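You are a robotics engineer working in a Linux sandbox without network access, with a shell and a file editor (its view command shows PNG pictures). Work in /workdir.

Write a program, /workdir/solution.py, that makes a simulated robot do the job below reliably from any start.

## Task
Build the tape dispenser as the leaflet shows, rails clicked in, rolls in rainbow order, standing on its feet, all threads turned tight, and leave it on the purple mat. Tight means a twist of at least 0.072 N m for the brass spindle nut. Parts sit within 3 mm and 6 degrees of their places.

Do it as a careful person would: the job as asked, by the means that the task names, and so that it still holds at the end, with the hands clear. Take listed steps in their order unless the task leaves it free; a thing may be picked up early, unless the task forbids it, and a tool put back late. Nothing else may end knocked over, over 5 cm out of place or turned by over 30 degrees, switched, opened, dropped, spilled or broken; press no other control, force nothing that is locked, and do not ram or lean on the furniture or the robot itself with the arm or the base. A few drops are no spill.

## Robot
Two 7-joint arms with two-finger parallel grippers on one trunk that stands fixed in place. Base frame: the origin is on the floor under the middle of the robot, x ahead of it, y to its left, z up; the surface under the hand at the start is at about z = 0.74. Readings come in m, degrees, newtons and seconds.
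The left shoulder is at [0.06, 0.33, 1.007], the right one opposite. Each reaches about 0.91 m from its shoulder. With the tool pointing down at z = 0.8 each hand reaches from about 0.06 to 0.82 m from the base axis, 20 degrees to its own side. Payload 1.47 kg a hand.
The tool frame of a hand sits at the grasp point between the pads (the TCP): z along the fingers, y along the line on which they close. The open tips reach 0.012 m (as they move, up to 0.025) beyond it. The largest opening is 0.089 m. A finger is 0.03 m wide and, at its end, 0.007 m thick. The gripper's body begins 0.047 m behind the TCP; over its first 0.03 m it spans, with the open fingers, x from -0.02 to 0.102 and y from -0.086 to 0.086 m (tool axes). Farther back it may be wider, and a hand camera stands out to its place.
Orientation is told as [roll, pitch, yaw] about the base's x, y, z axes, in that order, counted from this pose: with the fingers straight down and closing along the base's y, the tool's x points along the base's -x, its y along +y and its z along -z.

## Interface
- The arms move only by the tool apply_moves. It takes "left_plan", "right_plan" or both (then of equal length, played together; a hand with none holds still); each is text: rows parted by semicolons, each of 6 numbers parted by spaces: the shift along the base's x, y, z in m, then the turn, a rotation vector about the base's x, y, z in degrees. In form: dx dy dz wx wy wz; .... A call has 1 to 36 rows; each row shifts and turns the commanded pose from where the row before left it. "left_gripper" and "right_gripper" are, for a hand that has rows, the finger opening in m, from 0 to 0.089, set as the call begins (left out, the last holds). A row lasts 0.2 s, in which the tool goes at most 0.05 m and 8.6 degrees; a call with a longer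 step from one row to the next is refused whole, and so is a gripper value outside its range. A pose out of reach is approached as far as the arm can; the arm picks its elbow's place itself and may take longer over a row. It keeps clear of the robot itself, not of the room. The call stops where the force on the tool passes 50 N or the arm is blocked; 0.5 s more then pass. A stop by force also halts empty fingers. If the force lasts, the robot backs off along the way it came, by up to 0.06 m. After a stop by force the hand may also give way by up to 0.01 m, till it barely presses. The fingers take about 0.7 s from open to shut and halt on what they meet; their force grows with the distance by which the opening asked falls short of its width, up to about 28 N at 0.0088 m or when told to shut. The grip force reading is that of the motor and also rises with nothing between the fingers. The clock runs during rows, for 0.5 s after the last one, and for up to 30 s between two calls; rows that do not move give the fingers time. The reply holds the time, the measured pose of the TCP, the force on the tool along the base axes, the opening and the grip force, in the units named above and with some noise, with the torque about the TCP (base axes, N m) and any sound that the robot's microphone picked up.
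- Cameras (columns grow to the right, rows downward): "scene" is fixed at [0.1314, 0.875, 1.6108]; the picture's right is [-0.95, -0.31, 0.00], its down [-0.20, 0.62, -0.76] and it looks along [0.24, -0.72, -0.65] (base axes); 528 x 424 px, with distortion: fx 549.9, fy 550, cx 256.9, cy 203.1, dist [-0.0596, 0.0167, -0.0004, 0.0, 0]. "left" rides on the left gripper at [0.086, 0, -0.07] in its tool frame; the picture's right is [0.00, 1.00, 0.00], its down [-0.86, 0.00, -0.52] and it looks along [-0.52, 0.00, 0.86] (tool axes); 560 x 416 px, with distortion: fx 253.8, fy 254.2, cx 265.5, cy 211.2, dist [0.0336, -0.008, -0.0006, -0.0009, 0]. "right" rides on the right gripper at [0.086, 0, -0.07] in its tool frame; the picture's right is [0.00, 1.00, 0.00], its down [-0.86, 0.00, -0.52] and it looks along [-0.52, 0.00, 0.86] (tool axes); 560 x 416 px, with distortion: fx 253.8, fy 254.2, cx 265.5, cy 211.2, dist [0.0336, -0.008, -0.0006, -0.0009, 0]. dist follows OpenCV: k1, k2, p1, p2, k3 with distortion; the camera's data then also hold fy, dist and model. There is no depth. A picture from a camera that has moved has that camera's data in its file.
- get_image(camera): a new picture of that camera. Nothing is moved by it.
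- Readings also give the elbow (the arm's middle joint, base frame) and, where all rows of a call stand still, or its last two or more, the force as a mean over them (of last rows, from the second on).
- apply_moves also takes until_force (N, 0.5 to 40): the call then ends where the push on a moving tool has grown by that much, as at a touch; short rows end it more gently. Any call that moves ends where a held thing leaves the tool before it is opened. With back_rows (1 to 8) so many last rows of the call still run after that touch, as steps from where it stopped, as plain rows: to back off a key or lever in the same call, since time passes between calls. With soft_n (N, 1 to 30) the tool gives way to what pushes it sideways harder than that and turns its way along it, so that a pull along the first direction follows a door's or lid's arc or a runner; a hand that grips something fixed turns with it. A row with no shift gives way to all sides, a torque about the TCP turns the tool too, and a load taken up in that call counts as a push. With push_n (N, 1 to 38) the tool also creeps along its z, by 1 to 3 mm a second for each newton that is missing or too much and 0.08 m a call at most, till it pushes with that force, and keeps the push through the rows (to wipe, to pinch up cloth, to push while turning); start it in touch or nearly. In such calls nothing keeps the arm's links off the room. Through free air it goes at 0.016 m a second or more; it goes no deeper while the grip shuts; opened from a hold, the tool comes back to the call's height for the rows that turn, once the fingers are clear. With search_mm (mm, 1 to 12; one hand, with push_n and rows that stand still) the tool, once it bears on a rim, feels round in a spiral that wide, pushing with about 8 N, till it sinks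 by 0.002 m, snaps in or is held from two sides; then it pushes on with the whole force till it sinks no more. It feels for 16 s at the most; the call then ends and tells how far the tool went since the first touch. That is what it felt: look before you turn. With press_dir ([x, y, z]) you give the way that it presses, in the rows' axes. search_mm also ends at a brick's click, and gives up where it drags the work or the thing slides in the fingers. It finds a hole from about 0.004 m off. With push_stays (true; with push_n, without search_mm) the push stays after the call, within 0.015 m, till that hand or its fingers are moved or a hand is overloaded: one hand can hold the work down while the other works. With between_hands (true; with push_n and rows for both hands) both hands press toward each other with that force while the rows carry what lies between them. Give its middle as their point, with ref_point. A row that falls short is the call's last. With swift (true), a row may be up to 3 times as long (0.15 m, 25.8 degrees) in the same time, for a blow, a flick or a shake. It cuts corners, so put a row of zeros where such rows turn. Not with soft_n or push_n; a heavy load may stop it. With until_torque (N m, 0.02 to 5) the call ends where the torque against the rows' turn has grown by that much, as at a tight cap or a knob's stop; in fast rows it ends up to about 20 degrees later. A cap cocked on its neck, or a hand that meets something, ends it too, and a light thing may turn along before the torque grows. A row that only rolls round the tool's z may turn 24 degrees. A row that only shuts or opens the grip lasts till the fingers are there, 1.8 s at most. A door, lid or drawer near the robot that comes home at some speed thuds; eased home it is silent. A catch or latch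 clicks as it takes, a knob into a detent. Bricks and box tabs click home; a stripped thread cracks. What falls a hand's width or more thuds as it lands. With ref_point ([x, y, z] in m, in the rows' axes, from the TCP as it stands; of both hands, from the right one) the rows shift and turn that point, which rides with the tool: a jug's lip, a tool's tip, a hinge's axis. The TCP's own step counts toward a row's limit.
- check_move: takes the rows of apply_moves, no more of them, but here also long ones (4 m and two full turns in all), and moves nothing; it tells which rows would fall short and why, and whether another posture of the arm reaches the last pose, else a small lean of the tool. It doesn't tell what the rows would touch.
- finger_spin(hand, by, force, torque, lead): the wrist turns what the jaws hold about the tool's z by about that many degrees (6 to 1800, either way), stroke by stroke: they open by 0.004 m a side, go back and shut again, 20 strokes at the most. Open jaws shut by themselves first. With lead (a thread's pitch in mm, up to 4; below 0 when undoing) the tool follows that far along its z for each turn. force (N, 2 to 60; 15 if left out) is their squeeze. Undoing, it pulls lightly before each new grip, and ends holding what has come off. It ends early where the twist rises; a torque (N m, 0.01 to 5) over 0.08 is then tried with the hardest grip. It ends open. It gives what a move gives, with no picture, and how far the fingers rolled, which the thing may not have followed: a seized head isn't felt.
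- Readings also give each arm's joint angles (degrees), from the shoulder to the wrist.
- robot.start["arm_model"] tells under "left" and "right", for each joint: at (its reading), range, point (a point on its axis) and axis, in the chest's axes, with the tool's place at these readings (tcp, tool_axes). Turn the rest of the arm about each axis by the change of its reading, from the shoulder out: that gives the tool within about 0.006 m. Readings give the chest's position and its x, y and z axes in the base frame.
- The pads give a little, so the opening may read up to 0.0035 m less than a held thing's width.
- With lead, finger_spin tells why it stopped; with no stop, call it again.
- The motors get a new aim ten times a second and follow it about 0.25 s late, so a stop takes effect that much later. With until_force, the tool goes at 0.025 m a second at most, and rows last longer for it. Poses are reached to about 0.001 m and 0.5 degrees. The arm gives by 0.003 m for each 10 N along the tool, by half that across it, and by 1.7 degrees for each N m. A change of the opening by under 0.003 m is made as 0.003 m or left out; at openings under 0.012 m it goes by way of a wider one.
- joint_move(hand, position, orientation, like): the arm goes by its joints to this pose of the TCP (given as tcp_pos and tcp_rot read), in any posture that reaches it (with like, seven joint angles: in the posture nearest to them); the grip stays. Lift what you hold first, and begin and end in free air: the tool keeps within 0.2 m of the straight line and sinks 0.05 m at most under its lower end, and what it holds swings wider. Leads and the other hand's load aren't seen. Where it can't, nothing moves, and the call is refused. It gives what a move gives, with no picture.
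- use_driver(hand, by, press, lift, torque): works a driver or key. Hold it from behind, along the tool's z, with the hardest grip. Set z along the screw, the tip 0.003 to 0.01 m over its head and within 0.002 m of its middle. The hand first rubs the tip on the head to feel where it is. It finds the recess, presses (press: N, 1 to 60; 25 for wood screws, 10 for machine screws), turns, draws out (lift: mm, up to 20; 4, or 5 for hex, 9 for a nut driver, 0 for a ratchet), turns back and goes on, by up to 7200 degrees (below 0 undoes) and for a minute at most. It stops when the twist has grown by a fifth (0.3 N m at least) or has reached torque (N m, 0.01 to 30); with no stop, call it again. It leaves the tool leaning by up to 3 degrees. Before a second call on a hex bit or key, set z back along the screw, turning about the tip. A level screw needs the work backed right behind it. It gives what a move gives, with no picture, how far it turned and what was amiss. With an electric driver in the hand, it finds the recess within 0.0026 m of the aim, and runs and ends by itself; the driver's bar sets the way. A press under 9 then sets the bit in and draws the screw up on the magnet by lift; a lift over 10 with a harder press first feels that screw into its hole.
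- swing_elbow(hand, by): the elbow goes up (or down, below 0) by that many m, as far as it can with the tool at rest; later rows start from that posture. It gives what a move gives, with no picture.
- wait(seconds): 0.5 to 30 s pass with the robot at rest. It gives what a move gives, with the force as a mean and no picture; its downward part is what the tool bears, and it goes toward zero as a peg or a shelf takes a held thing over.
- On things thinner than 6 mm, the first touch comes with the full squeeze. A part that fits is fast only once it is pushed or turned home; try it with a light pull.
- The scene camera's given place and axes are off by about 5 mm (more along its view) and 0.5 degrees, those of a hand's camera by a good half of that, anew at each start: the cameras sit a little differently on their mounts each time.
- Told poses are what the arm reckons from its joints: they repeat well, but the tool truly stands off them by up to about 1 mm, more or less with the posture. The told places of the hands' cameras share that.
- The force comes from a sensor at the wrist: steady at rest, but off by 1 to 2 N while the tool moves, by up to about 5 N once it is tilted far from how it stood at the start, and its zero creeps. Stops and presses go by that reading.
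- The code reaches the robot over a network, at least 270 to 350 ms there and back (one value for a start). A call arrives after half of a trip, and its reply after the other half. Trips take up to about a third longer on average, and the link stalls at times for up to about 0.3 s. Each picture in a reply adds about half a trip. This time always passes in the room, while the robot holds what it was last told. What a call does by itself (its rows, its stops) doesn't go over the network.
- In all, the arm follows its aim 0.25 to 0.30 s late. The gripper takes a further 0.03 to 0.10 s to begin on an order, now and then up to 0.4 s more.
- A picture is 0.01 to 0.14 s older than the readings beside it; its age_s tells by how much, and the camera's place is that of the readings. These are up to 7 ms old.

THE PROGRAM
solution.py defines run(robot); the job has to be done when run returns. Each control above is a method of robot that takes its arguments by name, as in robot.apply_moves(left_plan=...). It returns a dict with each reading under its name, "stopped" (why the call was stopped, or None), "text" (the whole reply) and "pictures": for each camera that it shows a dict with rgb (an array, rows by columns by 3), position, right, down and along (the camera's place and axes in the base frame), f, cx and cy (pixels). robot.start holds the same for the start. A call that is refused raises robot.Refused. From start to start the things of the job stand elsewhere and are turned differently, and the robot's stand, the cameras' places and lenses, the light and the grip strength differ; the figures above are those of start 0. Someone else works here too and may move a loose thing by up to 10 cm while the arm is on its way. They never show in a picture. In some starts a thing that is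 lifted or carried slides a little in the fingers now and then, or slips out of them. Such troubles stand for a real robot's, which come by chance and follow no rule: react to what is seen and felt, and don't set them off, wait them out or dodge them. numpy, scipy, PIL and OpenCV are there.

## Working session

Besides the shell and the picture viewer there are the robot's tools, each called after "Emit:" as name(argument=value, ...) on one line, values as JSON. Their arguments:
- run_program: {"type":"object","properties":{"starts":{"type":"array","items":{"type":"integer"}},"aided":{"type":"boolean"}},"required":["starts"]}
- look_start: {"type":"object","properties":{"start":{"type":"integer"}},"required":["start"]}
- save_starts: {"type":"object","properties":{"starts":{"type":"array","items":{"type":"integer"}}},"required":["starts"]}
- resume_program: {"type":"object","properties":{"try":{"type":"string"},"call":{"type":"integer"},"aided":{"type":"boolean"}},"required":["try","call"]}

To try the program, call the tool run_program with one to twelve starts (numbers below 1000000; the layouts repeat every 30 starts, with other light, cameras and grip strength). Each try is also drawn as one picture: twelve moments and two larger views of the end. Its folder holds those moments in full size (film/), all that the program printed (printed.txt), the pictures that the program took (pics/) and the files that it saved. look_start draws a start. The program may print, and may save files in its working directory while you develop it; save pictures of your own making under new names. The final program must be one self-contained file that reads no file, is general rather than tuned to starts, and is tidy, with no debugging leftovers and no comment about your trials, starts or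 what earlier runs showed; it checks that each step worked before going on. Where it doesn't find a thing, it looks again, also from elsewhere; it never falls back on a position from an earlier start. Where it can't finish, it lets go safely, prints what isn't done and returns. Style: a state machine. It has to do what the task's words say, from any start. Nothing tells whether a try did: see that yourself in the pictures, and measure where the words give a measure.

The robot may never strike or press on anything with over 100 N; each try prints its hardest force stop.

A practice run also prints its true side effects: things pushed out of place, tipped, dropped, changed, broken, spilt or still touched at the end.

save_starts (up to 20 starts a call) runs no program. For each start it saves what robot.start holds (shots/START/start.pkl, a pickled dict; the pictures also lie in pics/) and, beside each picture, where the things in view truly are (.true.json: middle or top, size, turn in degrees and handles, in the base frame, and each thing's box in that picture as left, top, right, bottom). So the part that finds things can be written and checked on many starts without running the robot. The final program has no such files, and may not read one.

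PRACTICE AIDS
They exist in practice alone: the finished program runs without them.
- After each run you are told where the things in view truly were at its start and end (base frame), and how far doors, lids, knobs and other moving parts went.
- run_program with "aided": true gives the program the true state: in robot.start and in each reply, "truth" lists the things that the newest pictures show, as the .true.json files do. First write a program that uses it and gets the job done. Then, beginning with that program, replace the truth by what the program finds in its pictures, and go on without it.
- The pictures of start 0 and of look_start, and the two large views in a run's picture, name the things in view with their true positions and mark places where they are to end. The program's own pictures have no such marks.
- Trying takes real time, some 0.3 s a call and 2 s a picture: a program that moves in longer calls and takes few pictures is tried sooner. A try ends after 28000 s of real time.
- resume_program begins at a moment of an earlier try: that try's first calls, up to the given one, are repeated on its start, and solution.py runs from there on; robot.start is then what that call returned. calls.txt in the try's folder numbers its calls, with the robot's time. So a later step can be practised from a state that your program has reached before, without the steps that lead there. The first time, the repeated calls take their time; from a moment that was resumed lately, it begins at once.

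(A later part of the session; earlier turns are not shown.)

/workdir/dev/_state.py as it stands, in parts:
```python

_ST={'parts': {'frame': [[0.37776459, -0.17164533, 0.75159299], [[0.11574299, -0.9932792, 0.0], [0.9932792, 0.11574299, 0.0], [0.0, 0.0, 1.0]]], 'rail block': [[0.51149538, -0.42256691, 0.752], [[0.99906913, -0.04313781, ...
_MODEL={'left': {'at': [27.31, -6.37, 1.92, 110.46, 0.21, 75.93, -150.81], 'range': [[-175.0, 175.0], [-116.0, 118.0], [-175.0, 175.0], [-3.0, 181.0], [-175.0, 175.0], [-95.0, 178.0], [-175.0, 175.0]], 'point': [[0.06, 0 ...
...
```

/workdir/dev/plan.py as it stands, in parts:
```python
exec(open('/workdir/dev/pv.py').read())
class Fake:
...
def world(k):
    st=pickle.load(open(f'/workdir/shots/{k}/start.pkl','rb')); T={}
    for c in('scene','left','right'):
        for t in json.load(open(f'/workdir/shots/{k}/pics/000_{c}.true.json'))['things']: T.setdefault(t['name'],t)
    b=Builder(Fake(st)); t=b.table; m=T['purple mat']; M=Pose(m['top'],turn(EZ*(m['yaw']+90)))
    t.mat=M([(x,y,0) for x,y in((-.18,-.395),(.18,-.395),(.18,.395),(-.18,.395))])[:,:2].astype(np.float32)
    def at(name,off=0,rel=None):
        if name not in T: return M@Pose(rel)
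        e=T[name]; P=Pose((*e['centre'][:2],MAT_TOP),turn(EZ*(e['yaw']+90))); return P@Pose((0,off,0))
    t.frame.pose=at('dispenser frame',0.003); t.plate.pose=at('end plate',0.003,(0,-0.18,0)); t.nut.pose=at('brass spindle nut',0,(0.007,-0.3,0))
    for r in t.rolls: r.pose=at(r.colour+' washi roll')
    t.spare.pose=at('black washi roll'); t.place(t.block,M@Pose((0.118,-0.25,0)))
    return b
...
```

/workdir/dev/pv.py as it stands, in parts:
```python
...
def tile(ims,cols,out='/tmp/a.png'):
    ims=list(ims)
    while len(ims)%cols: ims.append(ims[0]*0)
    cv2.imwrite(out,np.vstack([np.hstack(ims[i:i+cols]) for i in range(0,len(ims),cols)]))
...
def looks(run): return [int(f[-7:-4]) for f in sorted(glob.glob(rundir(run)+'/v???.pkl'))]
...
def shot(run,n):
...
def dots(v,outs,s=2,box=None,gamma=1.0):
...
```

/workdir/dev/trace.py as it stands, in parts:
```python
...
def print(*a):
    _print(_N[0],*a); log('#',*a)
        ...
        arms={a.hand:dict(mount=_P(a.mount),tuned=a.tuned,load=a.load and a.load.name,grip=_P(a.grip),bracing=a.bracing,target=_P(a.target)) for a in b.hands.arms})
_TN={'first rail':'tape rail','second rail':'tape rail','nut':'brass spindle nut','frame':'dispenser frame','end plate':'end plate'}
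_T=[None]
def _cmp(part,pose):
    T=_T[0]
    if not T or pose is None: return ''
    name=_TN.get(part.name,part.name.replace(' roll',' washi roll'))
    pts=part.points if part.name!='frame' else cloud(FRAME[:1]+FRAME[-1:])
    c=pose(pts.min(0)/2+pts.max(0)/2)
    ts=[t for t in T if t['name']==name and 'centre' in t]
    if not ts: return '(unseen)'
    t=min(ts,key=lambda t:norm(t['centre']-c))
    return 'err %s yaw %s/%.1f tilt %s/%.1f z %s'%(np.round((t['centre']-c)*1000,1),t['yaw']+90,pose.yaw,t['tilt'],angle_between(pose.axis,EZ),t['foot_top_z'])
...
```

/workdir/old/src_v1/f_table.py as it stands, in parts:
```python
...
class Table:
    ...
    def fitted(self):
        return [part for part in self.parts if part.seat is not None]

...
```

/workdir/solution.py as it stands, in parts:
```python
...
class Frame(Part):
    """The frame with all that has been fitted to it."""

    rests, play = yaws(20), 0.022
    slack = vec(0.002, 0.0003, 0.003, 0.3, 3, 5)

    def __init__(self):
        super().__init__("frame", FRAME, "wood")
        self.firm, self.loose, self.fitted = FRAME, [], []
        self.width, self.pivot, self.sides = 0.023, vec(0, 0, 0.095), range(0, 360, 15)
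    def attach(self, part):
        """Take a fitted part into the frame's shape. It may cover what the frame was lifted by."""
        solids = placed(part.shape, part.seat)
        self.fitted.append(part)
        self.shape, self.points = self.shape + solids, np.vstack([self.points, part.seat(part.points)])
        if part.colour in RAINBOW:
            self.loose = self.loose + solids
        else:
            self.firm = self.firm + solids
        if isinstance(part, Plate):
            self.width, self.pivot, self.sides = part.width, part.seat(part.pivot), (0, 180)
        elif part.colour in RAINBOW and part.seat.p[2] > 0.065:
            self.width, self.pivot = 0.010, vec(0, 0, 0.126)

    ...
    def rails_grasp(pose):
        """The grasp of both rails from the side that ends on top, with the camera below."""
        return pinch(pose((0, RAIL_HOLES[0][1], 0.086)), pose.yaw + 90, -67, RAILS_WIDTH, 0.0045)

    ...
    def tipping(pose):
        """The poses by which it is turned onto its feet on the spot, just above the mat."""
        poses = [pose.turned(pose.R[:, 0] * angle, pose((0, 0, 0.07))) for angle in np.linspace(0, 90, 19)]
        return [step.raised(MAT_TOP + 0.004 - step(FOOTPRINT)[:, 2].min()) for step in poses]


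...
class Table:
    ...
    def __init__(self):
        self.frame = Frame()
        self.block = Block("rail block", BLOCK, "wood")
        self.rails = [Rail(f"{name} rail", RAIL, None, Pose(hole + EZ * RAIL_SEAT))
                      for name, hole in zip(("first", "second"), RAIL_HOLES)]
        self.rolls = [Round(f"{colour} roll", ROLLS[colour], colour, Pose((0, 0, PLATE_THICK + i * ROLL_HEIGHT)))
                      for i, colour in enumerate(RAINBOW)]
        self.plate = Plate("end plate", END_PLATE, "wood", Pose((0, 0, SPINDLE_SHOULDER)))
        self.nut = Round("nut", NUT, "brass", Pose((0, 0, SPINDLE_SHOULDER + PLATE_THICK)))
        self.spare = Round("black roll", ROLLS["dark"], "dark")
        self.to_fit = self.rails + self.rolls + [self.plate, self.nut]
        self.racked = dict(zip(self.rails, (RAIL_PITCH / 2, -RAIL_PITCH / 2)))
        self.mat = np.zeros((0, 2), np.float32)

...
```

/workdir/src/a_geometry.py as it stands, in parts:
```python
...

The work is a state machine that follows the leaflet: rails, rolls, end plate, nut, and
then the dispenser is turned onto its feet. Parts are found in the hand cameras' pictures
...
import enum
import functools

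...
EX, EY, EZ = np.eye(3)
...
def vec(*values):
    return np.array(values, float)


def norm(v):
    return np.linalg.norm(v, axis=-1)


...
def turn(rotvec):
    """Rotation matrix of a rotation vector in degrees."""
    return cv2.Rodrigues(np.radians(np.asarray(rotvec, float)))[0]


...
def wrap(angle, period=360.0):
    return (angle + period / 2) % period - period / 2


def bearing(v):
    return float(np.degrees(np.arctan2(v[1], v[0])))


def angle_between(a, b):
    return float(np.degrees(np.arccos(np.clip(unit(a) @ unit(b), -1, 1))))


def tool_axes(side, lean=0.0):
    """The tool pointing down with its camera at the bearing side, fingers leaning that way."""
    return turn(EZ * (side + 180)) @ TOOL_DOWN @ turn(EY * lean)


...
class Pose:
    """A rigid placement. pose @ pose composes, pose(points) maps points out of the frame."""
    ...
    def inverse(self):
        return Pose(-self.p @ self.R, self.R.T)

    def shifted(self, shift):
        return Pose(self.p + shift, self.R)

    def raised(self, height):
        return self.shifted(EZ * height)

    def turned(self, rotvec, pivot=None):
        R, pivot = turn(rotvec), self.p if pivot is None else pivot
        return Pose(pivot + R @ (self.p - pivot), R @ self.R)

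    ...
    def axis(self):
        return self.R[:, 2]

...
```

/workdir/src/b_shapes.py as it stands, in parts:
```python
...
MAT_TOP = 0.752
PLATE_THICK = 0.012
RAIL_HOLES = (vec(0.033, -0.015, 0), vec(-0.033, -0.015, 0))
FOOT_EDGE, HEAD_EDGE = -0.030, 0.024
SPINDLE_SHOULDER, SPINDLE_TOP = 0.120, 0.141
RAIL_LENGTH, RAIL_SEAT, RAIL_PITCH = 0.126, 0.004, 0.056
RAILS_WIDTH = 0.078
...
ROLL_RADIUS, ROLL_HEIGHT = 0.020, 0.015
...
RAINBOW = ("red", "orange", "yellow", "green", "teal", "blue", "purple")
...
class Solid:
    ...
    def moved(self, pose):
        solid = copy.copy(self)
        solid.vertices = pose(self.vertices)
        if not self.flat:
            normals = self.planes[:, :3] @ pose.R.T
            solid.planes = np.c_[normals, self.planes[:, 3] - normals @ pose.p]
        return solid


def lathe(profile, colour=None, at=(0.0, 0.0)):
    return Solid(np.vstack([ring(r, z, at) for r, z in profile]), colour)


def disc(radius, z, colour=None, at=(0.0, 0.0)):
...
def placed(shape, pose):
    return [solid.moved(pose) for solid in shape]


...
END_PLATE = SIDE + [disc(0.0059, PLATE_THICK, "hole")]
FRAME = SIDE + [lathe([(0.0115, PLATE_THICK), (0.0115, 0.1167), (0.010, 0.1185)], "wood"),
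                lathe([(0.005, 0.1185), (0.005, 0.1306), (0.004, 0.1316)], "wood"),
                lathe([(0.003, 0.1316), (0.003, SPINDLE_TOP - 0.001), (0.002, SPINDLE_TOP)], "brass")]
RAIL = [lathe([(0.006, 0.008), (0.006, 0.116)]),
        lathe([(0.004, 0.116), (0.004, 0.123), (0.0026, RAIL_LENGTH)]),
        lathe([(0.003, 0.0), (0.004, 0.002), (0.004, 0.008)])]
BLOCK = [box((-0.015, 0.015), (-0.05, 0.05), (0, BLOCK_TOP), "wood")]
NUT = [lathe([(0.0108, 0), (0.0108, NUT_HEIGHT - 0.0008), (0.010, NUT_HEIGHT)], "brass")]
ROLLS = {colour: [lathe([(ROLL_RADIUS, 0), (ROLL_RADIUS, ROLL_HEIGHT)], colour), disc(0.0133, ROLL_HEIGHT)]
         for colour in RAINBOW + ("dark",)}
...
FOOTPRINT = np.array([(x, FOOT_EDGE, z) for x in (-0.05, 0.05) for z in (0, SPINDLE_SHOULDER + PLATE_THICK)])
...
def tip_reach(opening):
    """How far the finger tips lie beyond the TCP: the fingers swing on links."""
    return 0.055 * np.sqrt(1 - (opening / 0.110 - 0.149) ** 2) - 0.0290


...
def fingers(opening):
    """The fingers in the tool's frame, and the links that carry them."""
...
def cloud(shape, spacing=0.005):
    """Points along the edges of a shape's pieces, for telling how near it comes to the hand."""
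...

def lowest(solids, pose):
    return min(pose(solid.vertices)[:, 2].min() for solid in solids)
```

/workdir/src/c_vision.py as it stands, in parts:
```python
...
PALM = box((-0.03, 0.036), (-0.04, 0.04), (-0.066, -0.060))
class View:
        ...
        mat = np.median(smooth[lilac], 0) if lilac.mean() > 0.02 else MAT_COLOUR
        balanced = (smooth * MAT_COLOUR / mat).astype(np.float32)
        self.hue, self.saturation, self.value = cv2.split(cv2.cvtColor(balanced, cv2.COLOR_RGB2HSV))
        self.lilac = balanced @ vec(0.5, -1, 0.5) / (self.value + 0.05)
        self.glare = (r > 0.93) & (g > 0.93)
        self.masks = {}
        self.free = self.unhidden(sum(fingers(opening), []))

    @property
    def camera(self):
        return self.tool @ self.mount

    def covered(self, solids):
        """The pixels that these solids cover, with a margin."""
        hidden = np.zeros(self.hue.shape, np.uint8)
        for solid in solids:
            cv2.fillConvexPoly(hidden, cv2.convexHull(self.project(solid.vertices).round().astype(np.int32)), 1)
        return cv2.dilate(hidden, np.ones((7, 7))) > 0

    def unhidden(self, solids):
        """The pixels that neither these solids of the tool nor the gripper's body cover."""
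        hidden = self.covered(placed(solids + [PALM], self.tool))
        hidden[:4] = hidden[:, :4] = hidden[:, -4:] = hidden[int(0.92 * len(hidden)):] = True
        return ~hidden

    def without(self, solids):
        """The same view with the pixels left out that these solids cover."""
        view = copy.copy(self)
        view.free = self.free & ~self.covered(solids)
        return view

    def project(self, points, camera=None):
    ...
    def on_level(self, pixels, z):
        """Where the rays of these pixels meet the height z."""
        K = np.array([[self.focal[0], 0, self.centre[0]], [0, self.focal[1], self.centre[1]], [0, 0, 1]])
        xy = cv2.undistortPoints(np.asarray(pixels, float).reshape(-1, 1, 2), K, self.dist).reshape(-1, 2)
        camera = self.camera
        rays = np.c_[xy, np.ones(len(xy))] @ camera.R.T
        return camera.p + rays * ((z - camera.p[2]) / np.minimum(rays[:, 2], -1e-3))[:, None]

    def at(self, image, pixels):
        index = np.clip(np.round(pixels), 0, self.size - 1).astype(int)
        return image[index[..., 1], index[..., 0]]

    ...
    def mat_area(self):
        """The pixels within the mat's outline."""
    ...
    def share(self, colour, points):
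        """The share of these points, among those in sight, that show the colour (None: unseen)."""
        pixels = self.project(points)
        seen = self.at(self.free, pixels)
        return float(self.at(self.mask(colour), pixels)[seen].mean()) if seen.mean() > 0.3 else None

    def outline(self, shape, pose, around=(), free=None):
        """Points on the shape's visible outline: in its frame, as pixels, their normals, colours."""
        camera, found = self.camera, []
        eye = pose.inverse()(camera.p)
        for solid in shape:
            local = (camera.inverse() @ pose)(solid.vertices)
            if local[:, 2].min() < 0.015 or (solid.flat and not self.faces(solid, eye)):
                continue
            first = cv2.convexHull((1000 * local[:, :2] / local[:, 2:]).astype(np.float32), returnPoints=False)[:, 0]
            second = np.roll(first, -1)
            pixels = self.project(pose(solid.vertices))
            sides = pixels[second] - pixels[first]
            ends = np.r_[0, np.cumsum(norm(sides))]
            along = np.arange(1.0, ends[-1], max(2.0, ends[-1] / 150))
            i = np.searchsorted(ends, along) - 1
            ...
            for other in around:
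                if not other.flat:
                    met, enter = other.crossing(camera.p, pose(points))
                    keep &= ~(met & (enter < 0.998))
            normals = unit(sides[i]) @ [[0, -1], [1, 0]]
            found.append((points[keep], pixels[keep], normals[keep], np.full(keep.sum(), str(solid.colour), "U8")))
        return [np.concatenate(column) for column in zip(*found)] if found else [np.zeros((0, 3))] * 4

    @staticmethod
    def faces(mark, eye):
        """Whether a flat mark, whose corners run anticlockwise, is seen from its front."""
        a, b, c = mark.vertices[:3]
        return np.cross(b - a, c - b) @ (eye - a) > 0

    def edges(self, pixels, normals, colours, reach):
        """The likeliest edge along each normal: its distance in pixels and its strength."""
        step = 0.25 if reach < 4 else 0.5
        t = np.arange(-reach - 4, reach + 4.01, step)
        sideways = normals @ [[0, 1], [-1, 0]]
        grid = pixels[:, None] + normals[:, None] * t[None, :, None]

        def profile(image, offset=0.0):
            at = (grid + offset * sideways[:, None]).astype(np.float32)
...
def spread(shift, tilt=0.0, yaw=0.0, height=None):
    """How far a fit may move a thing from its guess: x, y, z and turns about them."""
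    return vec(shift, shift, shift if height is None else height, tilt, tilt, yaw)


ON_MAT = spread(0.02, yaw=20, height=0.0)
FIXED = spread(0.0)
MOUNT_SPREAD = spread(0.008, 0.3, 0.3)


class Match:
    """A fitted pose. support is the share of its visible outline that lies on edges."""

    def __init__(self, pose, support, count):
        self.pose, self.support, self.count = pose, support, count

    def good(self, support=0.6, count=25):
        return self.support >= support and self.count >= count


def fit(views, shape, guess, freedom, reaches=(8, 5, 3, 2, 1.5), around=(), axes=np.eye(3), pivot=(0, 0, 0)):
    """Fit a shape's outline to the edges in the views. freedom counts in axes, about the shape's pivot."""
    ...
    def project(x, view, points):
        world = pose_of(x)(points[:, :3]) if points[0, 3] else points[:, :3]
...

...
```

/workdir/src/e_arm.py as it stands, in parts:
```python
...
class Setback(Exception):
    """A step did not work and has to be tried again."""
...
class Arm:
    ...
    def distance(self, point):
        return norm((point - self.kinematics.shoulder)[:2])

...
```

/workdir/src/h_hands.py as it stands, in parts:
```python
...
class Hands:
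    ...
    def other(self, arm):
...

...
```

```bash
cd /workdir && python - <<'P'
import re
def sub(f,a,b):
    s=open(f).read(); assert s.count(a)==1,(f,a,s.count(a)); open(f,'w').write(s.replace(a,b))
sub('src/a_geometry.py','''    @property
    def yaw(self):
        return bearing(self.R[:, 0])
''','''    @property
    def yaw(self):
        return bearing(self.R[:, 0])

    @property
    def tilt(self):
        return angle_between(self.axis, EZ)
''')
sub('src/b_shapes.py','''RAIL = [lathe([(0.006, 0.008), (0.006, 0.116)]),
        lathe([(0.004, 0.116), (0.004, 0.123), (0.0026, RAIL_LENGTH)]),
        lathe([(0.003, 0.0), (0.004, 0.002), (0.004, 0.008)])]''','''RAIL = [lathe([(0.006, 0.008), (0.006, 0.116)], "steel"),
        lathe([(0.004, 0.116), (0.004, 0.123), (0.0026, RAIL_LENGTH)], "steel"),
        lathe([(0.003, 0.0), (0.004, 0.002), (0.004, 0.008)], "dark")]''')
sub('src/b_shapes.py','''            solid.planes = np.c_[normals, self.planes[:, 3] - normals @ pose.p]
        return solid
''','''            solid.planes = np.c_[normals, self.planes[:, 3] - normals @ pose.p]
        return solid

    def faces(self, eye):
        """Whether it shows to the eye. A mark does from the side on which its corners run anticlockwise."""
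        a, b, c = self.vertices[:3]
        return not self.flat or np.cross(b - a, c - b) @ (eye - a) > 0
''')
sub('src/b_shapes.py','''def lowest(solids, pose):
    return min(pose(solid.vertices)[:, 2].min() for solid in solids)
''','''def lowest(solids, pose):
    return min(pose(solid.vertices)[:, 2].min() for solid in solids)


def above(solids, level):
    """The corners of what stands out above a level, of each upright solid that does."""
    return [np.maximum(solid.vertices, (-np.inf, -np.inf, level)) for solid in solids
            if solid.vertices[:, 2].max() > level]
''')
f='src/c_vision.py'
sub(f,'''            if local[:, 2].min() < 0.015 or (solid.flat and not self.faces(solid, eye)):''','''            if local[:, 2].min() < 0.015 or not solid.faces(eye):''')
sub(f,'''    @staticmethod
    def faces(mark, eye):
        """Whether a flat mark, whose corners run anticlockwise, is seen from its front."""
        a, b, c = mark.vertices[:3]
        return np.cross(b - a, c - b) @ (eye - a) > 0

''','')
sub(f,'''    def covered(self, solids):
        """The pixels that these solids cover, with a margin."""
        hidden = np.zeros(self.hue.shape, np.uint8)
        for solid in solids:
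            cv2.fillConvexPoly(hidden, cv2.convexHull(self.project(solid.vertices).round().astype(np.int32)), 1)
        return cv2.dilate(hidden, np.ones((7, 7))) > 0
''','''    def covered(self, bodies):
        """The pixels that convex bodies with these corners cover, with a margin."""
        hidden = np.zeros(self.hue.shape, np.uint8)
        for corners in bodies:
            cv2.fillConvexPoly(hidden, cv2.convexHull(self.project(corners).round().astype(np.int32)), 1)
        return cv2.dilate(hidden, np.ones((7, 7))) > 0
''')
sub(f,'''        hidden = self.covered(placed(solids + [PALM], self.tool))''','''        hidden = self.covered(self.tool(solid.vertices) for solid in solids + [PALM])''')
sub(f,'''    def without(self, solids):
        """The same view with the pixels left out that these solids cover."""
        view = copy.copy(self)
        view.free = self.free & ~self.covered(solids)
        return view
''','''    def without(self, solids, level=0.0):
        """The same view with the pixels left out that these solids cover where they rise above the level."""
        view = copy.copy(self)
        view.free = self.free & ~self.covered(above(solids, level))
        return view
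''')
sub(f,'''        return float(self.at(self.mask(colour), pixels)[seen].mean()) if seen.mean() > 0.3 else None
''','''        return float(self.at(self.mask(colour), pixels)[seen].mean()) if seen.mean() > 0.7 else 0.0
''')
sub(f,'''        """The share of these points, among those in sight, that show the colour (None: unseen)."""''','''        """The share of these points that show the colour. It is 0 unless most of them are in sight."""''')
sub(f,'''ON_MAT = spread(0.02, yaw=20, height=0.0)
''','''ON_MAT = spread(0.02, yaw=20, height=0.0)
PERCHED = spread(0.0015, tilt=1.5, yaw=2, height=0.004)
ADRIFT = spread(0.02, tilt=15, yaw=20, height=0.01)
''')
sub(f,'''    """A fitted pose. support is the share of its visible outline that lies on edges."""

    def __init__(self, pose, support, count):
        self.pose, self.support, self.count = pose, support, count

    def good(self, support=0.6, count=25):
''','''    """A fitted pose. support is the share of its visible outline, of count points, that lies on edges."""

    def __init__(self, pose, support, count):
        self.pose, self.support, self.count = pose, support, count

    def good(self, support, count):
''')
P
cat > src/d_search.py <<'E'
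# ------------------------------------------------------------------------------- search


def templates(view, shape, pose):
    """For each colour of a shape, weights that favour it where it shows and not around the shape."""
    solids = [solid for solid in placed(shape, pose) if solid.faces(view.camera.p)]
    solids.sort(key=lambda solid: -norm(solid.vertices - view.camera.p).max())
    hulls = [cv2.convexHull(view.project(solid.vertices).astype(np.float32))[:, 0] for solid in solids]
    low = np.floor(np.vstack(hulls).min(0)).astype(int) - 6
    width, height = np.minimum(np.ceil(np.vstack(hulls).max(0)).astype(int) + 7 - low, 700)
    colours, labels = list({solid.colour: None for solid in solids}), np.zeros((height, width), np.uint8)
    for solid, hull in zip(solids, hulls):
        cv2.fillConvexPoly(labels, np.round((hull - low) * 16).astype(np.int32), 1 + colours.index(solid.colour), shift=4)
    whole = np.minimum(labels, 1)
    rim = cv2.dilate(whole, np.ones((11, 11))) - cv2.dilate(whole, np.ones((3, 3)))
    areas = {colour: cv2.erode(np.uint8(labels == 1 + i), np.ones((3, 3)))
             for i, colour in enumerate(colours) if colour not in (None, "hole")}
    total = sum(np.sqrt(area.sum()) for area in areas.values())
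    return low, {colour: np.float32((area / area.sum() - rim / max(rim.sum(), 1)) * np.sqrt(area.sum()) / total)
                 for colour, area in areas.items() if area.any()}


def likeness(view, shape, pose, roam=0):
    """How well its colours fill the shape (1 at best) if it may roam by so many pixels, and its shift."""
    low, weights = templates(view, shape, pose)
    scores = np.zeros((2 * roam + 1, 2 * roam + 1), np.float32)
    for colour, weight in weights.items():
        size = (weight.shape[1] + 2 * roam, weight.shape[0] + 2 * roam)
        window = cv2.warpAffine((view.mask(colour) - 0.5) * view.free, np.c_[np.eye(2), roam - low], size)
        scores += cv2.matchTemplate(window, weight, cv2.TM_CCORR)
    _, best, _, place = cv2.minMaxLoc(scores)
    return best, np.array(place) - roam


def blobs(mask):
    """The middles and the sizes, in pixels, of the largest patches of a mask."""
    _, _, stats, middles = cv2.connectedComponentsWithStats(
        cv2.morphologyEx(mask.astype(np.uint8), cv2.MORPH_OPEN, np.ones((2, 2))))
    areas = stats[:, cv2.CC_STAT_AREA]
    return [(middles[i], np.sqrt(areas[i])) for i in np.argsort(-areas[1:])[:10] + 1 if 25 <= areas[i] < 30000]


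def search(view, shape, anchors, rests, patches):
    """The likeliest poses of a shape that lies in one of its rests, with one of its anchors on a patch."""
    guesses = []
    for middle, size in patches:
        tried = []
        for rest, anchor in itertools.product(rests, anchors):
            level = MAT_TOP + rest(anchor)[2]
            start = view.on_level(middle, level)[0]
            pose = rest.shifted(start - rest(anchor))
            score, shift = likeness(view, shape, pose, roam=12 + int(size / 3))
            tried.append((score, pose.shifted(view.on_level(middle + shift, level)[0] - start)))
        guesses += likeliest(tried, 4)
    return [pose for _, pose in likeliest(guesses, 6)]


def likeliest(guesses, count):
    return [guess for guess in sorted(guesses, key=lambda guess: -guess[0])[:count] if guess[0] > 0.4]


def resting(shape, tilt=(0, 0, 0), step=360, span=360):
    """The poses in which a shape, tilted so, lies on level ground: one for each step of yaw."""
    poses = [Pose(R=turn(EZ * yaw) @ turn(tilt)) for yaw in range(0, span, step)]
    return [pose.raised(-lowest(shape, pose)) for pose in poses]
E
sed -i 's/^import functools$/import functools\nimport itertools/' src/a_geometry.py
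cat > src/f_parts.py <<'E'
# -------------------------------------------------------------------------------- parts


def pinch(point, R, width, beyond, ground=MAT_TOP):
    """The tool's pose that has the point between the fingers, their tips so far beyond it and off the ground."""
    pose = Pose(point - (tip_reach(width) - beyond) * R[:, 2], R)
    return pose.raised(max(0.0, ground + 0.002 - lowest(fingers(width)[0], pose)))


class Part:
    """A thing of the kit. Its pose is None while it is held or lost; seat is where it belongs on the frame.

    A stray is a part that has been lost, and may have come to lie in any way.
    """

    width = 0.0                # how thick it is between the fingers
    play = 0.014               # how much wider than that the jaws open
    pivot = vec(0, 0, 0.008)   # where the fingers hold it
    sides = range(0, 360, 15)  # the turns about its axis with which the hand can hold it
    skews = (0, 15, 30, 45, 90, 135)   # the angles between its axis and the fingers, the best first
    most_skew = 18             # the largest of them with which it can be fitted
    laid_tilt = 0              # how its axis is tilted when it is put down
    spins = range(0, 360, 10)  # the turns about its axis with which it fits its seat
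    entry = SPINDLE_TOP        # the height on the frame at which it begins to mate
    standoff = 0.015           # how far it is held aside to leave the view of its seat free

    def __init__(self, name, shape, seat=None):
        self.name, self.shape, self.seat = name, shape, seat
        self.colour, self.points = shape[0].colour, cloud(shape)
        self.anchors = [shape[0].vertices.mean(0)]
        self.rests, self.tumbles = resting(shape), []
        self.telltale = []
        self.pose = self.last_seen = None
        self.held = self.stray = False

    @property
    def lost(self):
        return self.pose is None and not self.held

    def lose(self, near=None):
        self.pose, self.last_seen = None, near or self.pose or self.last_seen
        self.held, self.stray = False, bool(self.tumbles)

    def axes(self):
        return self.pose.R

    def holds(self, skew):
        """The points that the fingers may take at this skew, and how far their tips go beyond them."""
        return [(self.pivot, 0.0055)]

    def grasps(self, skew):
        """The tool's poses that hold it at this skew, with the fingers pointing down or not far from it."""
        ground = min(MAT_TOP, lowest(self.shape, self.pose))
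        turns = [self.axes() @ tool_axes(side, lean) for side in self.sides for lean in {skew, -skew}]
        return [pinch(self.pose(point), R, self.width, beyond, ground)
                for R in turns if R[2, 2] < -0.57 and abs(R[2, 1]) < (0.1 if skew else 0.4)
                for point, beyond in self.holds(skew)]


class Round(Part):
    """A part that is the same all round its axis."""

    def __init__(self, name, shape, seat=None):
        super().__init__(name, shape, seat)
        self.width = round(2 * self.points[:, 0].max(), 3)

    def axes(self):
        """Its axes, turned about its own one so that y is level."""
        return turn(EZ * bearing(self.pose.axis + 1e-6 * EX)) @ turn(EY * self.pose.tilt)


class Roll(Round):
    def __init__(self, colour, seat=None):
        super().__init__(f"{colour} roll".replace("dark", "black"), ROLLS[colour], seat)
        self.tumbles = resting(self.shape, EY * 30, 45) + resting(self.shape, EY * 90, 20)


class Nut(Round):
    def __init__(self):
        super().__init__("nut", NUT, Pose((0, 0, SPINDLE_SHOULDER + PLATE_THICK)))
        self.tumbles = resting(self.shape, EY * 90, 20)


class Rail(Round):
    play, pivot, skews, most_skew, laid_tilt = 0.018, vec(0, 0, 0.111), (0, 45, 90), 55, 90
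    entry, standoff = PLATE_THICK, 0.0

    def __init__(self, name, hole):
        super().__init__(name, RAIL, Pose(hole + EZ * RAIL_SEAT))
        self.rests, self.tumbles = [], resting(self.shape, EY * 90, 8)

    def holds(self, skew):
        if skew == 0:
            return [(self.pivot, 0.026)]
        return [(EZ * z, 0.004) for z in ((0.095, 0.08) if skew < self.most_skew else (0.063, 0.10, 0.025))]


class Plate(Part):
    width, play, sides, skews, spins, standoff = HEAD_EDGE - FOOT_EDGE, 0.016, (0, 180), (0, 15, 30), (0,), 0.045
    pivot = vec(0, (HEAD_EDGE + FOOT_EDGE) / 2, 0.0075)

    def __init__(self):
        super().__init__("end plate", END_PLATE, Pose((0, 0, SPINDLE_SHOULDER)))
        self.rests, self.telltale = resting(self.shape, step=20), END_PLATE[-1:]
        self.tumbles = [pose for tilt in (EX * 20, EX * -20, EY * 12, EY * -12) for pose in resting(self.shape, tilt, 20)]


class Block(Part):
    def __init__(self):
        super().__init__("rail block", BLOCK)
        self.rests = resting(self.shape, step=20, span=180)


class Frame(Part):
    """The frame with all that has been fitted to it."""

    width, play, pivot, skews = 0.023, 0.022, vec(0, 0, 0.095), (0,)

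    def __init__(self):
        super().__init__("frame", FRAME)
        self.rests, self.telltale = resting(self.shape, step=20), [FRAME[3]]
        self.firm, self.loose, self.fitted = FRAME, [], []

    def attach(self, part):
        """Take a fitted part into the frame's shape. It may cover what the frame was lifted by."""
        solids = placed(part.shape, part.seat)
        self.fitted.append(part)
        self.shape, self.points = self.shape + solids, np.vstack([self.points, part.seat(part.points)])
        if isinstance(part, Roll):
            self.loose, self.telltale = self.loose + solids, []
        else:
            self.firm = self.firm + solids
        if isinstance(part, Roll) and part.seat.p[2] > 0.065:
            self.width, self.pivot = 0.010, vec(0, 0, 0.126)
        elif isinstance(part, Plate):
            self.width, self.pivot = 0.006, vec(0, 0, 0.139)
            self.anchors.append(part.seat(part.anchors[0]))
        elif isinstance(part, Nut):
            self.width, self.pivot = part.width, part.seat(part.pivot)
            self.rests += resting(self.shape, EX * 90, 15)

    @staticmethod
    def rails_grasp(pose):
        """The grasp of both rails from the side that ends on top, with the camera below."""
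        return pinch(pose((0, RAIL_HOLES[0][1], 0.086)), tool_axes(pose.yaw + 90, -67), RAILS_WIDTH, 0.0045)

    @staticmethod
    def tipping(pose):
        """The poses by which it is turned onto its feet on the spot, just above the mat."""
        poses = [pose.turned(pose.R[:, 0] * angle, pose((0, 0, 0.07))) for angle in np.linspace(0, 90, 19)]
        return [step.raised(MAT_TOP + 0.004 - step(FOOTPRINT)[:, 2].min()) for step in poses]
E
cat > src/g_table.py <<'E'
# ---------------------------------------------------------------------------- the table


class Table:
    """What is known of the mat and of the things on it."""

    def __init__(self):
        self.frame, self.block, self.plate, self.nut, self.spare = Frame(), Block(), Plate(), Nut(), Roll("dark")
        self.rails = [Rail(name, hole) for name, hole in zip(("first rail", "second rail"), RAIL_HOLES)]
        self.rolls = [Roll(colour, Pose((0, 0, PLATE_THICK + i * ROLL_HEIGHT))) for i, colour in enumerate(RAINBOW)]
        self.to_fit = self.rails + self.rolls + [self.plate, self.nut]
        self.racked = dict(zip(self.rails, (RAIL_PITCH / 2, -RAIL_PITCH / 2)))
        self.mat = np.zeros((0, 2), np.float32)

    @property
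    def parts(self):
        return [self.frame, self.block] + self.to_fit + [self.spare]

    @property
    def needed(self):
        """What has to be known for the next step."""
        return [self.frame] + [self.block if part in self.racked else part for part in self.to_fit[:1]]

    def attach(self, part):
        self.to_fit.remove(part)
        self.frame.attach(part)
        print(f"The {part.name} is on.")

    def at_seat(self, part):
        """Whether a part lies at its seat, or so near above it as the nut does on the end of its thread."""
        if not (part.seat and part.pose and self.frame.pose):
            return False
        off = (self.frame.pose @ part.seat).inverse() @ part.pose
        return norm(off.p[:2]) < 0.005 and abs(off.p[2]) < (0.012 if part is self.nut else 0.005) and off.tilt < 12

    def obstacles(self, *but):
        """Points on all known things but these, and on a wall that stands for what is behind the mat."""
        clouds = [part.pose(part.points) for part in self.parts if part.pose and part not in but]
        y, z = np.mgrid[-0.7:0.5:0.015, MAT_TOP:1.02:0.015].reshape(2, -1)
        far = self.mat[:, 0].max() if len(self.mat) else 1.0
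        return np.vstack(clouds + [np.c_[far + 0.02 + 0.35 * (z - MAT_TOP), y, z]])

    def note_mat(self, view):
        pixels = cv2.findNonZero(view.mat_area())
        if pixels is not None:
            corners = view.on_level(cv2.convexHull(pixels), MAT_TOP)[:, :2].astype(np.float32)
            self.mat = cv2.convexHull(np.vstack([self.mat, corners]))[:, 0]

    def inside_mat(self, point):
        """How far a point lies within the mat's edge."""
        return cv2.pointPolygonTest(self.mat, (float(point[0]), float(point[1])), True) if len(self.mat) else -1.0

    def free_places(self, wish, arms, *but):
        """Places on the mat, the best first: near a wish, in easy reach of the arms and with room around."""
        grid = np.mgrid[0.2:0.7:0.01, -0.45:0.35:0.01].reshape(2, -1).T
        grid = np.array([(x, y, MAT_TOP) for x, y in grid if self.inside_mat((x, y)) > 0.06]).reshape(-1, 3)
        room = cKDTree(self.obstacles(*but)[:, :2]).query(grid[:, :2])[0]
        strain = sum(np.maximum(np.abs(arm.distance(grid) - 0.47) - 0.11, 0) for arm in arms)
        order = np.argsort(norm(grid - wish) + 10 * strain + 20 * np.maximum(0.11 - room, 0))
        return grid[order[room[order] > 0.06]]

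    def place(self, part, pose):
        """Note where a part is, and with it what stands in it or on it."""
        if part is self.block:
            before = part.pose or part.last_seen
            pose = pose.turned(EZ * 180) if before and abs(wrap(pose.yaw - before.yaw)) > 90 else pose
            for rail, offset in self.racked.items():
                rail.pose = pose @ Pose((0, offset, RAIL_SEAT))
        elif part is self.frame:
            for rider in filter(self.at_seat, self.to_fit):
                rider.pose = pose @ part.pose.inverse() @ rider.pose
        part.pose = pose

    def clear_view(self, view, part, level):
        """The view without the other things, as far as they rise above a level."""
        others = [other for other in self.parts if other.pose and other is not part]
        if part is self.block:
            others = [other for other in others if other not in self.racked]
        return view.without(sum((placed(other.shape, other.pose) for other in others), []), level)

    def examine(self, views, part, guess, freedom):
        """Fit a part about a guess. Gives the match, and how well the part's colours fill it."""
        if part is self.frame:
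            match = fit(views, part.firm, guess, freedom, around=placed(part.loose, guess))
        else:
            views = [self.clear_view(view, part, guess(part.points)[:, 2].max() + 0.004) for view in views]
            match = fit(views, part.shape, guess, freedom, pivot=part.anchors[0])
        return match, max(likeness(view, part.shape, match.pose)[0] for view in views)

    def measure(self, views, part, guess, freedom):
        """Rate the guess that a part is about there. Gives a list of its merit and pose, empty if it is not."""
        match, fill = self.examine(views, part, guess, freedom)
        there = match.good(0.7, 40) if part is self.frame else match.good(0.55, 15) and fill > 0.4
        return [(fill + match.support - 0.1 * (freedom is ADRIFT), match.pose)] if there else []

    def guesses(self, view, part):
        """Poses in which a part may be, with their freedom: on the mat, or straight below where it was lost."""
        clear = self.clear_view(view, part, MAT_TOP + 0.02)
        mask = clear.mask(part.colour) * clear.free
        patches = blobs(mask * view.mat_area())
        if not part.stray:
            return [(pose, ON_MAT) for pose in search(clear, part.shape, part.anchors, part.rests, patches)]
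        patches += [patch for patch in blobs(mask) if -0.1 < self.inside_mat(view.on_level(patch[0], MAT_TOP)[0]) < 0.03]
        poses = search(clear, part.shape, part.anchors, part.rests + part.tumbles, patches)
        falls = [part.last_seen.raised(-drop) for drop in np.arange(0, part.last_seen.p[2] - MAT_TOP, 0.004)]
        falls = likeliest([(likeness(view, part.shape, pose, roam=2)[0], pose) for pose in falls], 2)
        return list(itertools.product(poses, (ON_MAT, ADRIFT))) + [(pose, PERCHED) for _, pose in falls]

    def spot(self, views, part):
        """Look for a part all over the last view. Gives the merits and poses of what may be it."""
        found = []
        for guess, freedom in self.guesses(views[-1], part):
            match, fill = self.examine(views, part, guess, freedom)
            if match.good(0.6, 15) and fill > (0.4 if freedom is PERCHED else 0.65) and self.is_it(views, part, match.pose):
                found.append((fill + match.support - 0.1 * (freedom is ADRIFT), match.pose))
        return found

    def is_it(self, views, part, pose):
        """Whether what looks like a part is no other one: it has its telltale, and is not where one like it is."""
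        alike = [other.pose for other in self.parts if other is not part and other.pose and other.colour == part.colour]
        if any(norm(other(part.anchors[0]) - pose(part.anchors[0])) < 0.01 for other in alike):
            return False
        return not part.telltale or fit(views, part.telltale, pose, FIXED, reaches=(2,)).good(0.5, 6)

    def choose(self, part, found):
        if found:
            self.place(part, max(found, key=lambda entry: entry[0])[1])
        return bool(found)

    def follow(self, views, part):
        """Measure a part, or find it where it has gone. It counts as lost if neither works."""
        part = self.block if part in self.racked else part
        views = views if part.stray else views[-1:]
        found = self.measure(views, part, part.pose, ADRIFT if part.stray else ON_MAT)
        if part.stray or not found:
            found += self.spot(views, part)
        if not self.choose(part, found):
            part.lose()
            raise Setback(f"the {part.name} is not where it was")

    def refresh(self, view, *but):
        """Notice which of the things in plain view have gone, and look for all that are lost."""
        for part in self.parts:
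            if part not in self.racked and part not in but:
                if part.pose and view.share("mat", part.pose(part.points)) > 0.85:
                    part.lose()
                if part.lost:
                    self.choose(part, self.spot([view], part))
E
python - <<'P'
def sub(f,a,b):
    s=open(f).read(); assert s.count(a)==1,(f,a,s.count(a)); open(f,'w').write(s.replace(a,b))
f='/workdir/src/e_arm.py'
sub(f,'''        return norm((point - self.kinematics.shoulder)[:2])''','''        return norm((point - self.kinematics.shoulder)[..., :2])''')
P
cat > /tmp/t1.py <<'E'
exec(open('/workdir/dev/pv.py').read())
TN={'first rail':'tape rail','second rail':'tape rail','nut':'brass spindle nut','frame':'dispenser frame','end plate':'end plate'}
def cmp(T,part,pose):
    name=TN.get(part.name,part.name.replace(' roll',' washi roll'))
    pts=part.points if part.name!='frame' else cloud(FRAME[:1]+FRAME[-1:])
    w=pose(pts); c=pose(pts.min(0)/2+pts.max(0)/2)
    ts=[t for t in T if t['name']==name and 'centre' in t]
    if not ts: return '(unseen)'
    t=min(ts,key=lambda t:norm(t['centre']-c))
    return 'err %s tilt %s/%.0f'%(np.round((t['centre']-c)*1000,1),t['tilt'],pose.tilt)
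E
cat > /tmp/t2.py <<'E'
exec(open('/tmp/t1.py').read())
for run in sys.argv[1:]:
  L=looks(run)[:2]; t=Table()
  for n in L:
    v=shot(run,n); t0=time.time(); t.note_mat(v); known={p for p in t.parts if p.pose}
    t.refresh(v)
    print(run,n,'%.1fs'%(time.time()-t0),[(p.name,cmp(v.d['truth'] or [],p,p.pose)) for p in t.parts if p.pose and p not in known and p not in t.rolls], sum(bool(p.pose) for p in t.rolls))
  print('  lost',[p.name for p in t.parts if p.lost])
E
python /tmp/t2.py 018_start1 018_start6 018_start11 018_start15 020_start2 020_start7 020_start16
```

```text
018_start1 6 0.7s [] 7
018_start1 9 0.9s [('frame', 'err [-1.7 -0.1 -0.5] tilt 0/0'), ('rail block', '(unseen)'), ('first rail', 'err [-1.8 -0.1  0. ] tilt 0/0'), ('second rail', 'err [-1.8 -0.1  0. ] tilt 0/0'), ('end plate', 'err [-2.  -0.1  0. ] tilt 0/0'), ('nut', 'err [-2.4  0.3  0. ] tilt 0/0'), ('black roll', 'err [-1.   0.4 -0.5] tilt 0/0')] 7
  lost []
018_start6 6 0.8s [('frame', 'err [-0.5  0.7 -0.5] tilt 0/0'), ('black roll', 'err [-1.   0.6 -0.5] tilt 0/0')] 7
018_start6 9 0.4s [('rail block', '(unseen)'), ('first rail', 'err [-0.8  2.3  0. ] tilt 0/0'), ('second rail', 'err [-0.7  2.2  0. ] tilt 0/0'), ('end plate', 'err [-1. -0.  0.] tilt 0/0'), ('nut', 'err [-1.1  0.4  0. ] tilt 0/0')] 7
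  lost []
018_start11 6 0.7s [] 7
018_start11 9 1.0s [('frame', 'err [-1.1 -0.1 -0.5] tilt 0/0'), ('rail block', '(unseen)'), ('first rail', 'err [-1.2  0.6  0. ] tilt 0/0'), ('second rail', 'err [-1.6  0.6  0. ] tilt 0/0'), ('end plate', 'err [-1.   0.4  0. ] tilt 0/0'), ('nut', 'err [-1.6  0.7  0. ] tilt 0/0')] 7
  lost ['black roll']
018_start15 6 0.2s [] 3
018_start15 9 1.3s [('frame', 'err [-1.  -1.4 -0.5] tilt 0/0'), ('rail block', '(unseen)'), ('first rail', 'err [-1.2 -0.4  0. ] tilt 0/0'), ('second rail', 'err [-1.1 -0.4  0. ] tilt 0/0'), ('end plate', 'err [-1.6 -1.6  0. ] tilt 0/0'), ('nut', 'err [-1.3 -1.2  0. ] tilt 0/0')] 5
  lost ['orange roll', 'yellow roll', 'black roll']
020_start2 6 0.7s [('frame', 'err [ 0.   1.5 -0.5] tilt 0/0'), ('black roll', 'err [ 0.2  0.7 -0.5] tilt 0/0')] 7
020_start2 9 0.3s [('rail block', '(unseen)'), ('first rail', 'err [-1.8  0.7  0. ] tilt 0/0'), ('second rail', 'err [-0.9  0.7  0. ] tilt 0/0'), ('end plate', 'err [-1.3  0.6  0. ] tilt 0/0'), ('nut', 'err [-1.8  0.6  0. ] tilt 0/0')] 7
  lost []
020_start7 6 0.8s [('frame', 'err [-0.2  1.3 -0.5] tilt 0/0'), ('black roll', 'err [-0.7  0.7 -0.5] tilt 0/0')] 7
020_start7 9 0.3s [('rail block', '(unseen)'), ('first rail', 'err [-0.2 -0.4  0. ] tilt 0/0'), ('second rail', 'err [-1.1 -0.4  0. ] tilt 0/0'), ('end plate', 'err [-1.8 -1.4  0. ] tilt 0/0'), ('nut', 'err [-1.1 -1.5  0. ] tilt 0/0')] 7
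  lost []
020_start16 6 0.7s [('frame', 'err [-1.4  1.4 -0.5] tilt 0/0'), ('black roll', 'err [-1.6  1.1 -0.5] tilt 0/0')] 7
020_start16 9 0.4s [('rail block', '(unseen)'), ('first rail', 'err [-1.6 -0.4  0. ] tilt 0/0'), ('second rail', 'err [-1.5 -0.4  0. ] tilt 0/0'), ('end plate', 'err [-1.7 -1.5  0. ] tilt 0/0'), ('nut', 'err [-1.9 -0.6  0. ] tilt 0/0')] 7
  lost []
```

```bash
cd /workdir && cat > /tmp/t3.py <<'E'
exec(open('/tmp/t1.py').read())
for run in sys.argv[1:]:
  L=looks(run)[-9:]
  T={}
  for n in L:
    for x in shot(run,n).d['truth']:
        if 'centre' in x and ('roll' in x['name'] or 'rail' in x['name'] or 'nut' in x['name']): T[(x['name'],tuple(np.round(x['centre'],2)))]=x
  print(run,[(x['name'][:6],np.round(x['centre'],3).tolist(),x['tilt']) for x in T.values() if x['tilt']>0 or x['centre'][2]>0.762])
  for n in L:
    v=shot(run,n); t=v.table; t0=time.time()
    S=[p for p in t.parts if p.pose is None and p is not t.spare]
    for p in S: p.lose(Pose((0,0,MAT_TOP)))
    t.refresh(v)
    print('  ',n,'%.1fs'%(time.time()-t0),[(p.name,cmp(v.d['truth'] or [],p,p.pose)) for p in S if p.pose])
E
python /tmp/t3.py 020_start2 020_start7 020_start16
```

```text
020_start2 [('red wa', [0.554, 0.056, 0.769], 33), ('yellow', [0.568, 0.118, 0.774], 0), ('tape r', [0.595, -0.276, 0.758], 90), ('tape r', [0.506, -0.343, 0.758], 90)]
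   84 1.3s [('frame', 'err [-1.3  1.  -0.5] tilt 0/0'), ('nut', 'err [-0.3 -0.2 -3.7] tilt 0/90')]
   86 1.1s [('nut', 'err [-4.3  0.6 -5.9] tilt 0/71')]
   88 1.2s [('frame', 'err [-0.6 -0.4 -0.5] tilt 0/0'), ('nut', 'err [-1.3 -4.4 -4.1] tilt 0/75')]
   90 1.5s [('nut', 'err [-0.1  3.  -3. ] tilt 0/97')]
   92 1.9s [('red roll', 'err [1.3 4.6 0.5] tilt 33/30'), ('yellow roll', 'err [ 0.  -0.4  4. ] tilt 0/6'), ('nut', 'err [-2.5  2.6 -6. ] tilt 0/111')]
   94 1.3s [('frame', 'err [-1.4  0.5 -0.5] tilt 0/0'), ('red roll', 'err [-0.7  0.   0.5] tilt 33/30'), ('nut', 'err [-4.1 -4.3 -5.4] tilt 0/74')]
   97 1.2s [('frame', 'err [-0.   0.9 -0.5] tilt 0/0'), ('red roll', 'err [0.4 1.2 0.5] tilt 33/30'), ('yellow roll', 'err [-3.3 -0.3  7. ] tilt 0/15')]
   99 2.1s [('frame', 'err [-0.3  0.7 -0.5] tilt 0/0'), ('red roll', 'err [0.2 0.7 0.5] tilt 33/30'), ('yellow roll', 'err [-2.6  0.4  3.5] tilt 0/16'), ('nut', 'err [-2.2 -5.7 -3.7] tilt 0/90')]
   101 2.1s [('red roll', 'err [0.3 0.3 0.5] tilt 33/30'), ('yellow roll', 'err [-0.2 -0.1 -0.1] tilt 0/1')]
020_start7 [('red wa', [0.544, 0.039, 0.769], 33), ('yellow', [0.563, 0.103, 0.774], 0), ('tape r', [0.623, -0.182, 0.758], 90), ('tape r', [0.515, -0.41, 0.758], 90)]
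   84 1.1s [('frame', 'err [-1.7 -2.4 -0.5] tilt 0/0'), ('nut', 'err [-2.7 -2.2 -5. ] tilt 0/73')]
   86 0.9s [('nut', 'err [-5.7 -0.1 -7.6] tilt 0/76')]
   88 1.8s [('frame', 'err [-0.3 -1.7 -0.5] tilt 0/0'), ('first rail', 'err [ 0.  -1.  -0.2] tilt 90/90'), ('nut', 'err [-0.2 -6.3 -4.6] tilt 0/77')]
   90 1.1s []
   92 1.8s [('first rail', 'err [ 1.6  1.8 -4.2] tilt 90/83'), ('second rail', 'err [-0.1 -1.8 10.9] tilt 90/91'), ('red roll', 'err [-1.4 -0.   0.5] tilt 33/30'), ('yellow roll', 'err [-3.  -3.9  3.2] tilt 0/6'), ('nut', 'err [-3.6  0.9 -6. ] tilt 0/110')]
   94 1.1s [('frame', 'err [-1.3 -1.1 -0.5] tilt 0/0'), ('nut', 'err [-3.1 -7.1 -4.8] tilt 0/75')]
   97 1.5s [('frame', 'err [-0.8  0.7 -0.5] tilt 0/0'), ('red roll', 'err [-0.3 -0.  -1.6] tilt 33/36'), ('yellow roll', 'err [-4.1 -0.3  6.7] tilt 0/15')]
   99 2.8s [('frame', 'err [-0.8 -0.6 -0.5] tilt 0/0'), ('first rail', 'err [-7.8 10.4  3.2] tilt 90/85'), ('red roll', 'err [-0.3 -0.4  0.5] tilt 33/30'), ('yellow roll', 'err [-3.1  0.3  3.9] tilt 0/16'), ('nut', 'err [-3.4 -8.  -3.7] tilt 0/90')]
   101 1.9s [('frame', 'err [-0.3  0.2 -0.5] tilt 0/0'), ('red roll', 'err [ 0.2  0.  -1.6] tilt 33/34'), ('yellow roll', 'err [-0.4 -0.1 -0.6] tilt 0/1')]
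020_start16 [('red wa', [0.538, 0.007, 0.769], 34), ('yellow', [0.555, 0.071, 0.774], 0), ('tape r', [0.573, -0.231, 0.758], 90), ('tape r', [0.519, -0.491, 0.758], 90)]
   84 1.7s [('frame', 'err [-1.9 -1.6 -0.5] tilt 0/0'), ('nut', 'err [-3.8 -1.1 -4.1] tilt 0/74')]
   86 1.5s [('first rail', 'err [-1.7 -0.5 -0.2] tilt 90/90'), ('nut', 'err [-5.2 -0.1 -5. ] tilt 0/76')]
   88 1.3s [('frame', 'err [-0.3 -2.1 -0.5] tilt 0/0'), ('first rail', 'err [-1.4 -1.5 -0.2] tilt 90/90'), ('nut', 'err [-2.8 -6.3 -5.2] tilt 0/75')]
   90 1.2s [('nut', 'err [-1.5  1.1  0. ] tilt 0/0')]
   92 1.6s [('red roll', 'err [-1.8  0.   0.5] tilt 34/30'), ('yellow roll', 'err [-3.2  5.3  5.5] tilt 0/30'), ('nut', 'err [-3.7  2.1 -4.2] tilt 0/68')]
   94 1.4s [('frame', 'err [-1.6 -1.4 -0.5] tilt 0/0'), ('nut', 'err [-5.7 -7.4 -5.9] tilt 0/74')]
   97 1.9s [('frame', 'err [-0.5  0.7 -0.5] tilt 0/0'), ('red roll', 'err [-1.2  0.8  0.5] tilt 34/30'), ('yellow roll', 'err [-3.7  1.   7.1] tilt 0/8')]
   99 2.7s [('frame', 'err [ 0.2 -1.  -0.5] tilt 0/0'), ('red roll', 'err [0.  0.1 0.5] tilt 34/30'), ('yellow roll', 'err [-2.3  0.4  3.7] tilt 0/17'), ('nut', 'err [-3.3 -9.9 -3.7] tilt 0/90')]
   101 1.8s [('frame', 'err [ 0.6  0.8 -0.5] tilt 0/0'), ('red roll', 'err [ 0.6  1.  -2.7] tilt 34/35'), ('yellow roll', 'err [ 0.1  0.8 -1.6] tilt 0/1')]
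```

```bash
cd /workdir && cat > /tmp/t4.py <<'E'
exec(open('/tmp/t1.py').read())
ims=[]
for run,n in (('020_start2',86),('020_start2',90),('020_start7',86),('020_start16',90)):
    v=shot(run,n); t=v.table
    T=[x for x in v.d['truth'] if x['name']=='brass spindle nut'][0]
    P=Pose((*T['centre'][:2],MAT_TOP)); m=fit([v],NUT,P,ON_MAT); u=v.project(P((0,0,.007)))
    print(run,n,T['centre'],T.get('size'),m.support,m.count,likeness(v,NUT,m.pose)[0])
    b=(int(u[0])-25,int(u[1])-25,int(u[0])+25,int(u[1])+25)
    ims.append(dots(v,[v.outline(NUT,m.pose)],6,b))
    mk=cv2.resize(v.mask('brass')[b[1]:b[3],b[0]:b[2]],None,fx=6,fy=6,interpolation=cv2.INTER_NEAREST); ims.append(np.dstack([np.uint8(mk*255)]*3))
tile(ims,4)
E
python /tmp/t4.py
```

```text
020_start2 86 [0.399, -0.362, 0.759] [0.022, 0.021, 0.014] 1.0 28 0.9029126167297363
020_start2 90 [0.399, -0.362, 0.759] [0.022, 0.021, 0.014] 0.7837837837837838 37 0.7519582509994507
020_start7 86 [0.372, -0.369, 0.759] [0.022, 0.021, 0.014] 0.9285714285714286 28 0.8761904835700989
020_start16 90 [0.375, -0.408, 0.759] [0.022, 0.021, 0.014] 0.868421052631579 38 0.9326683282852173
```

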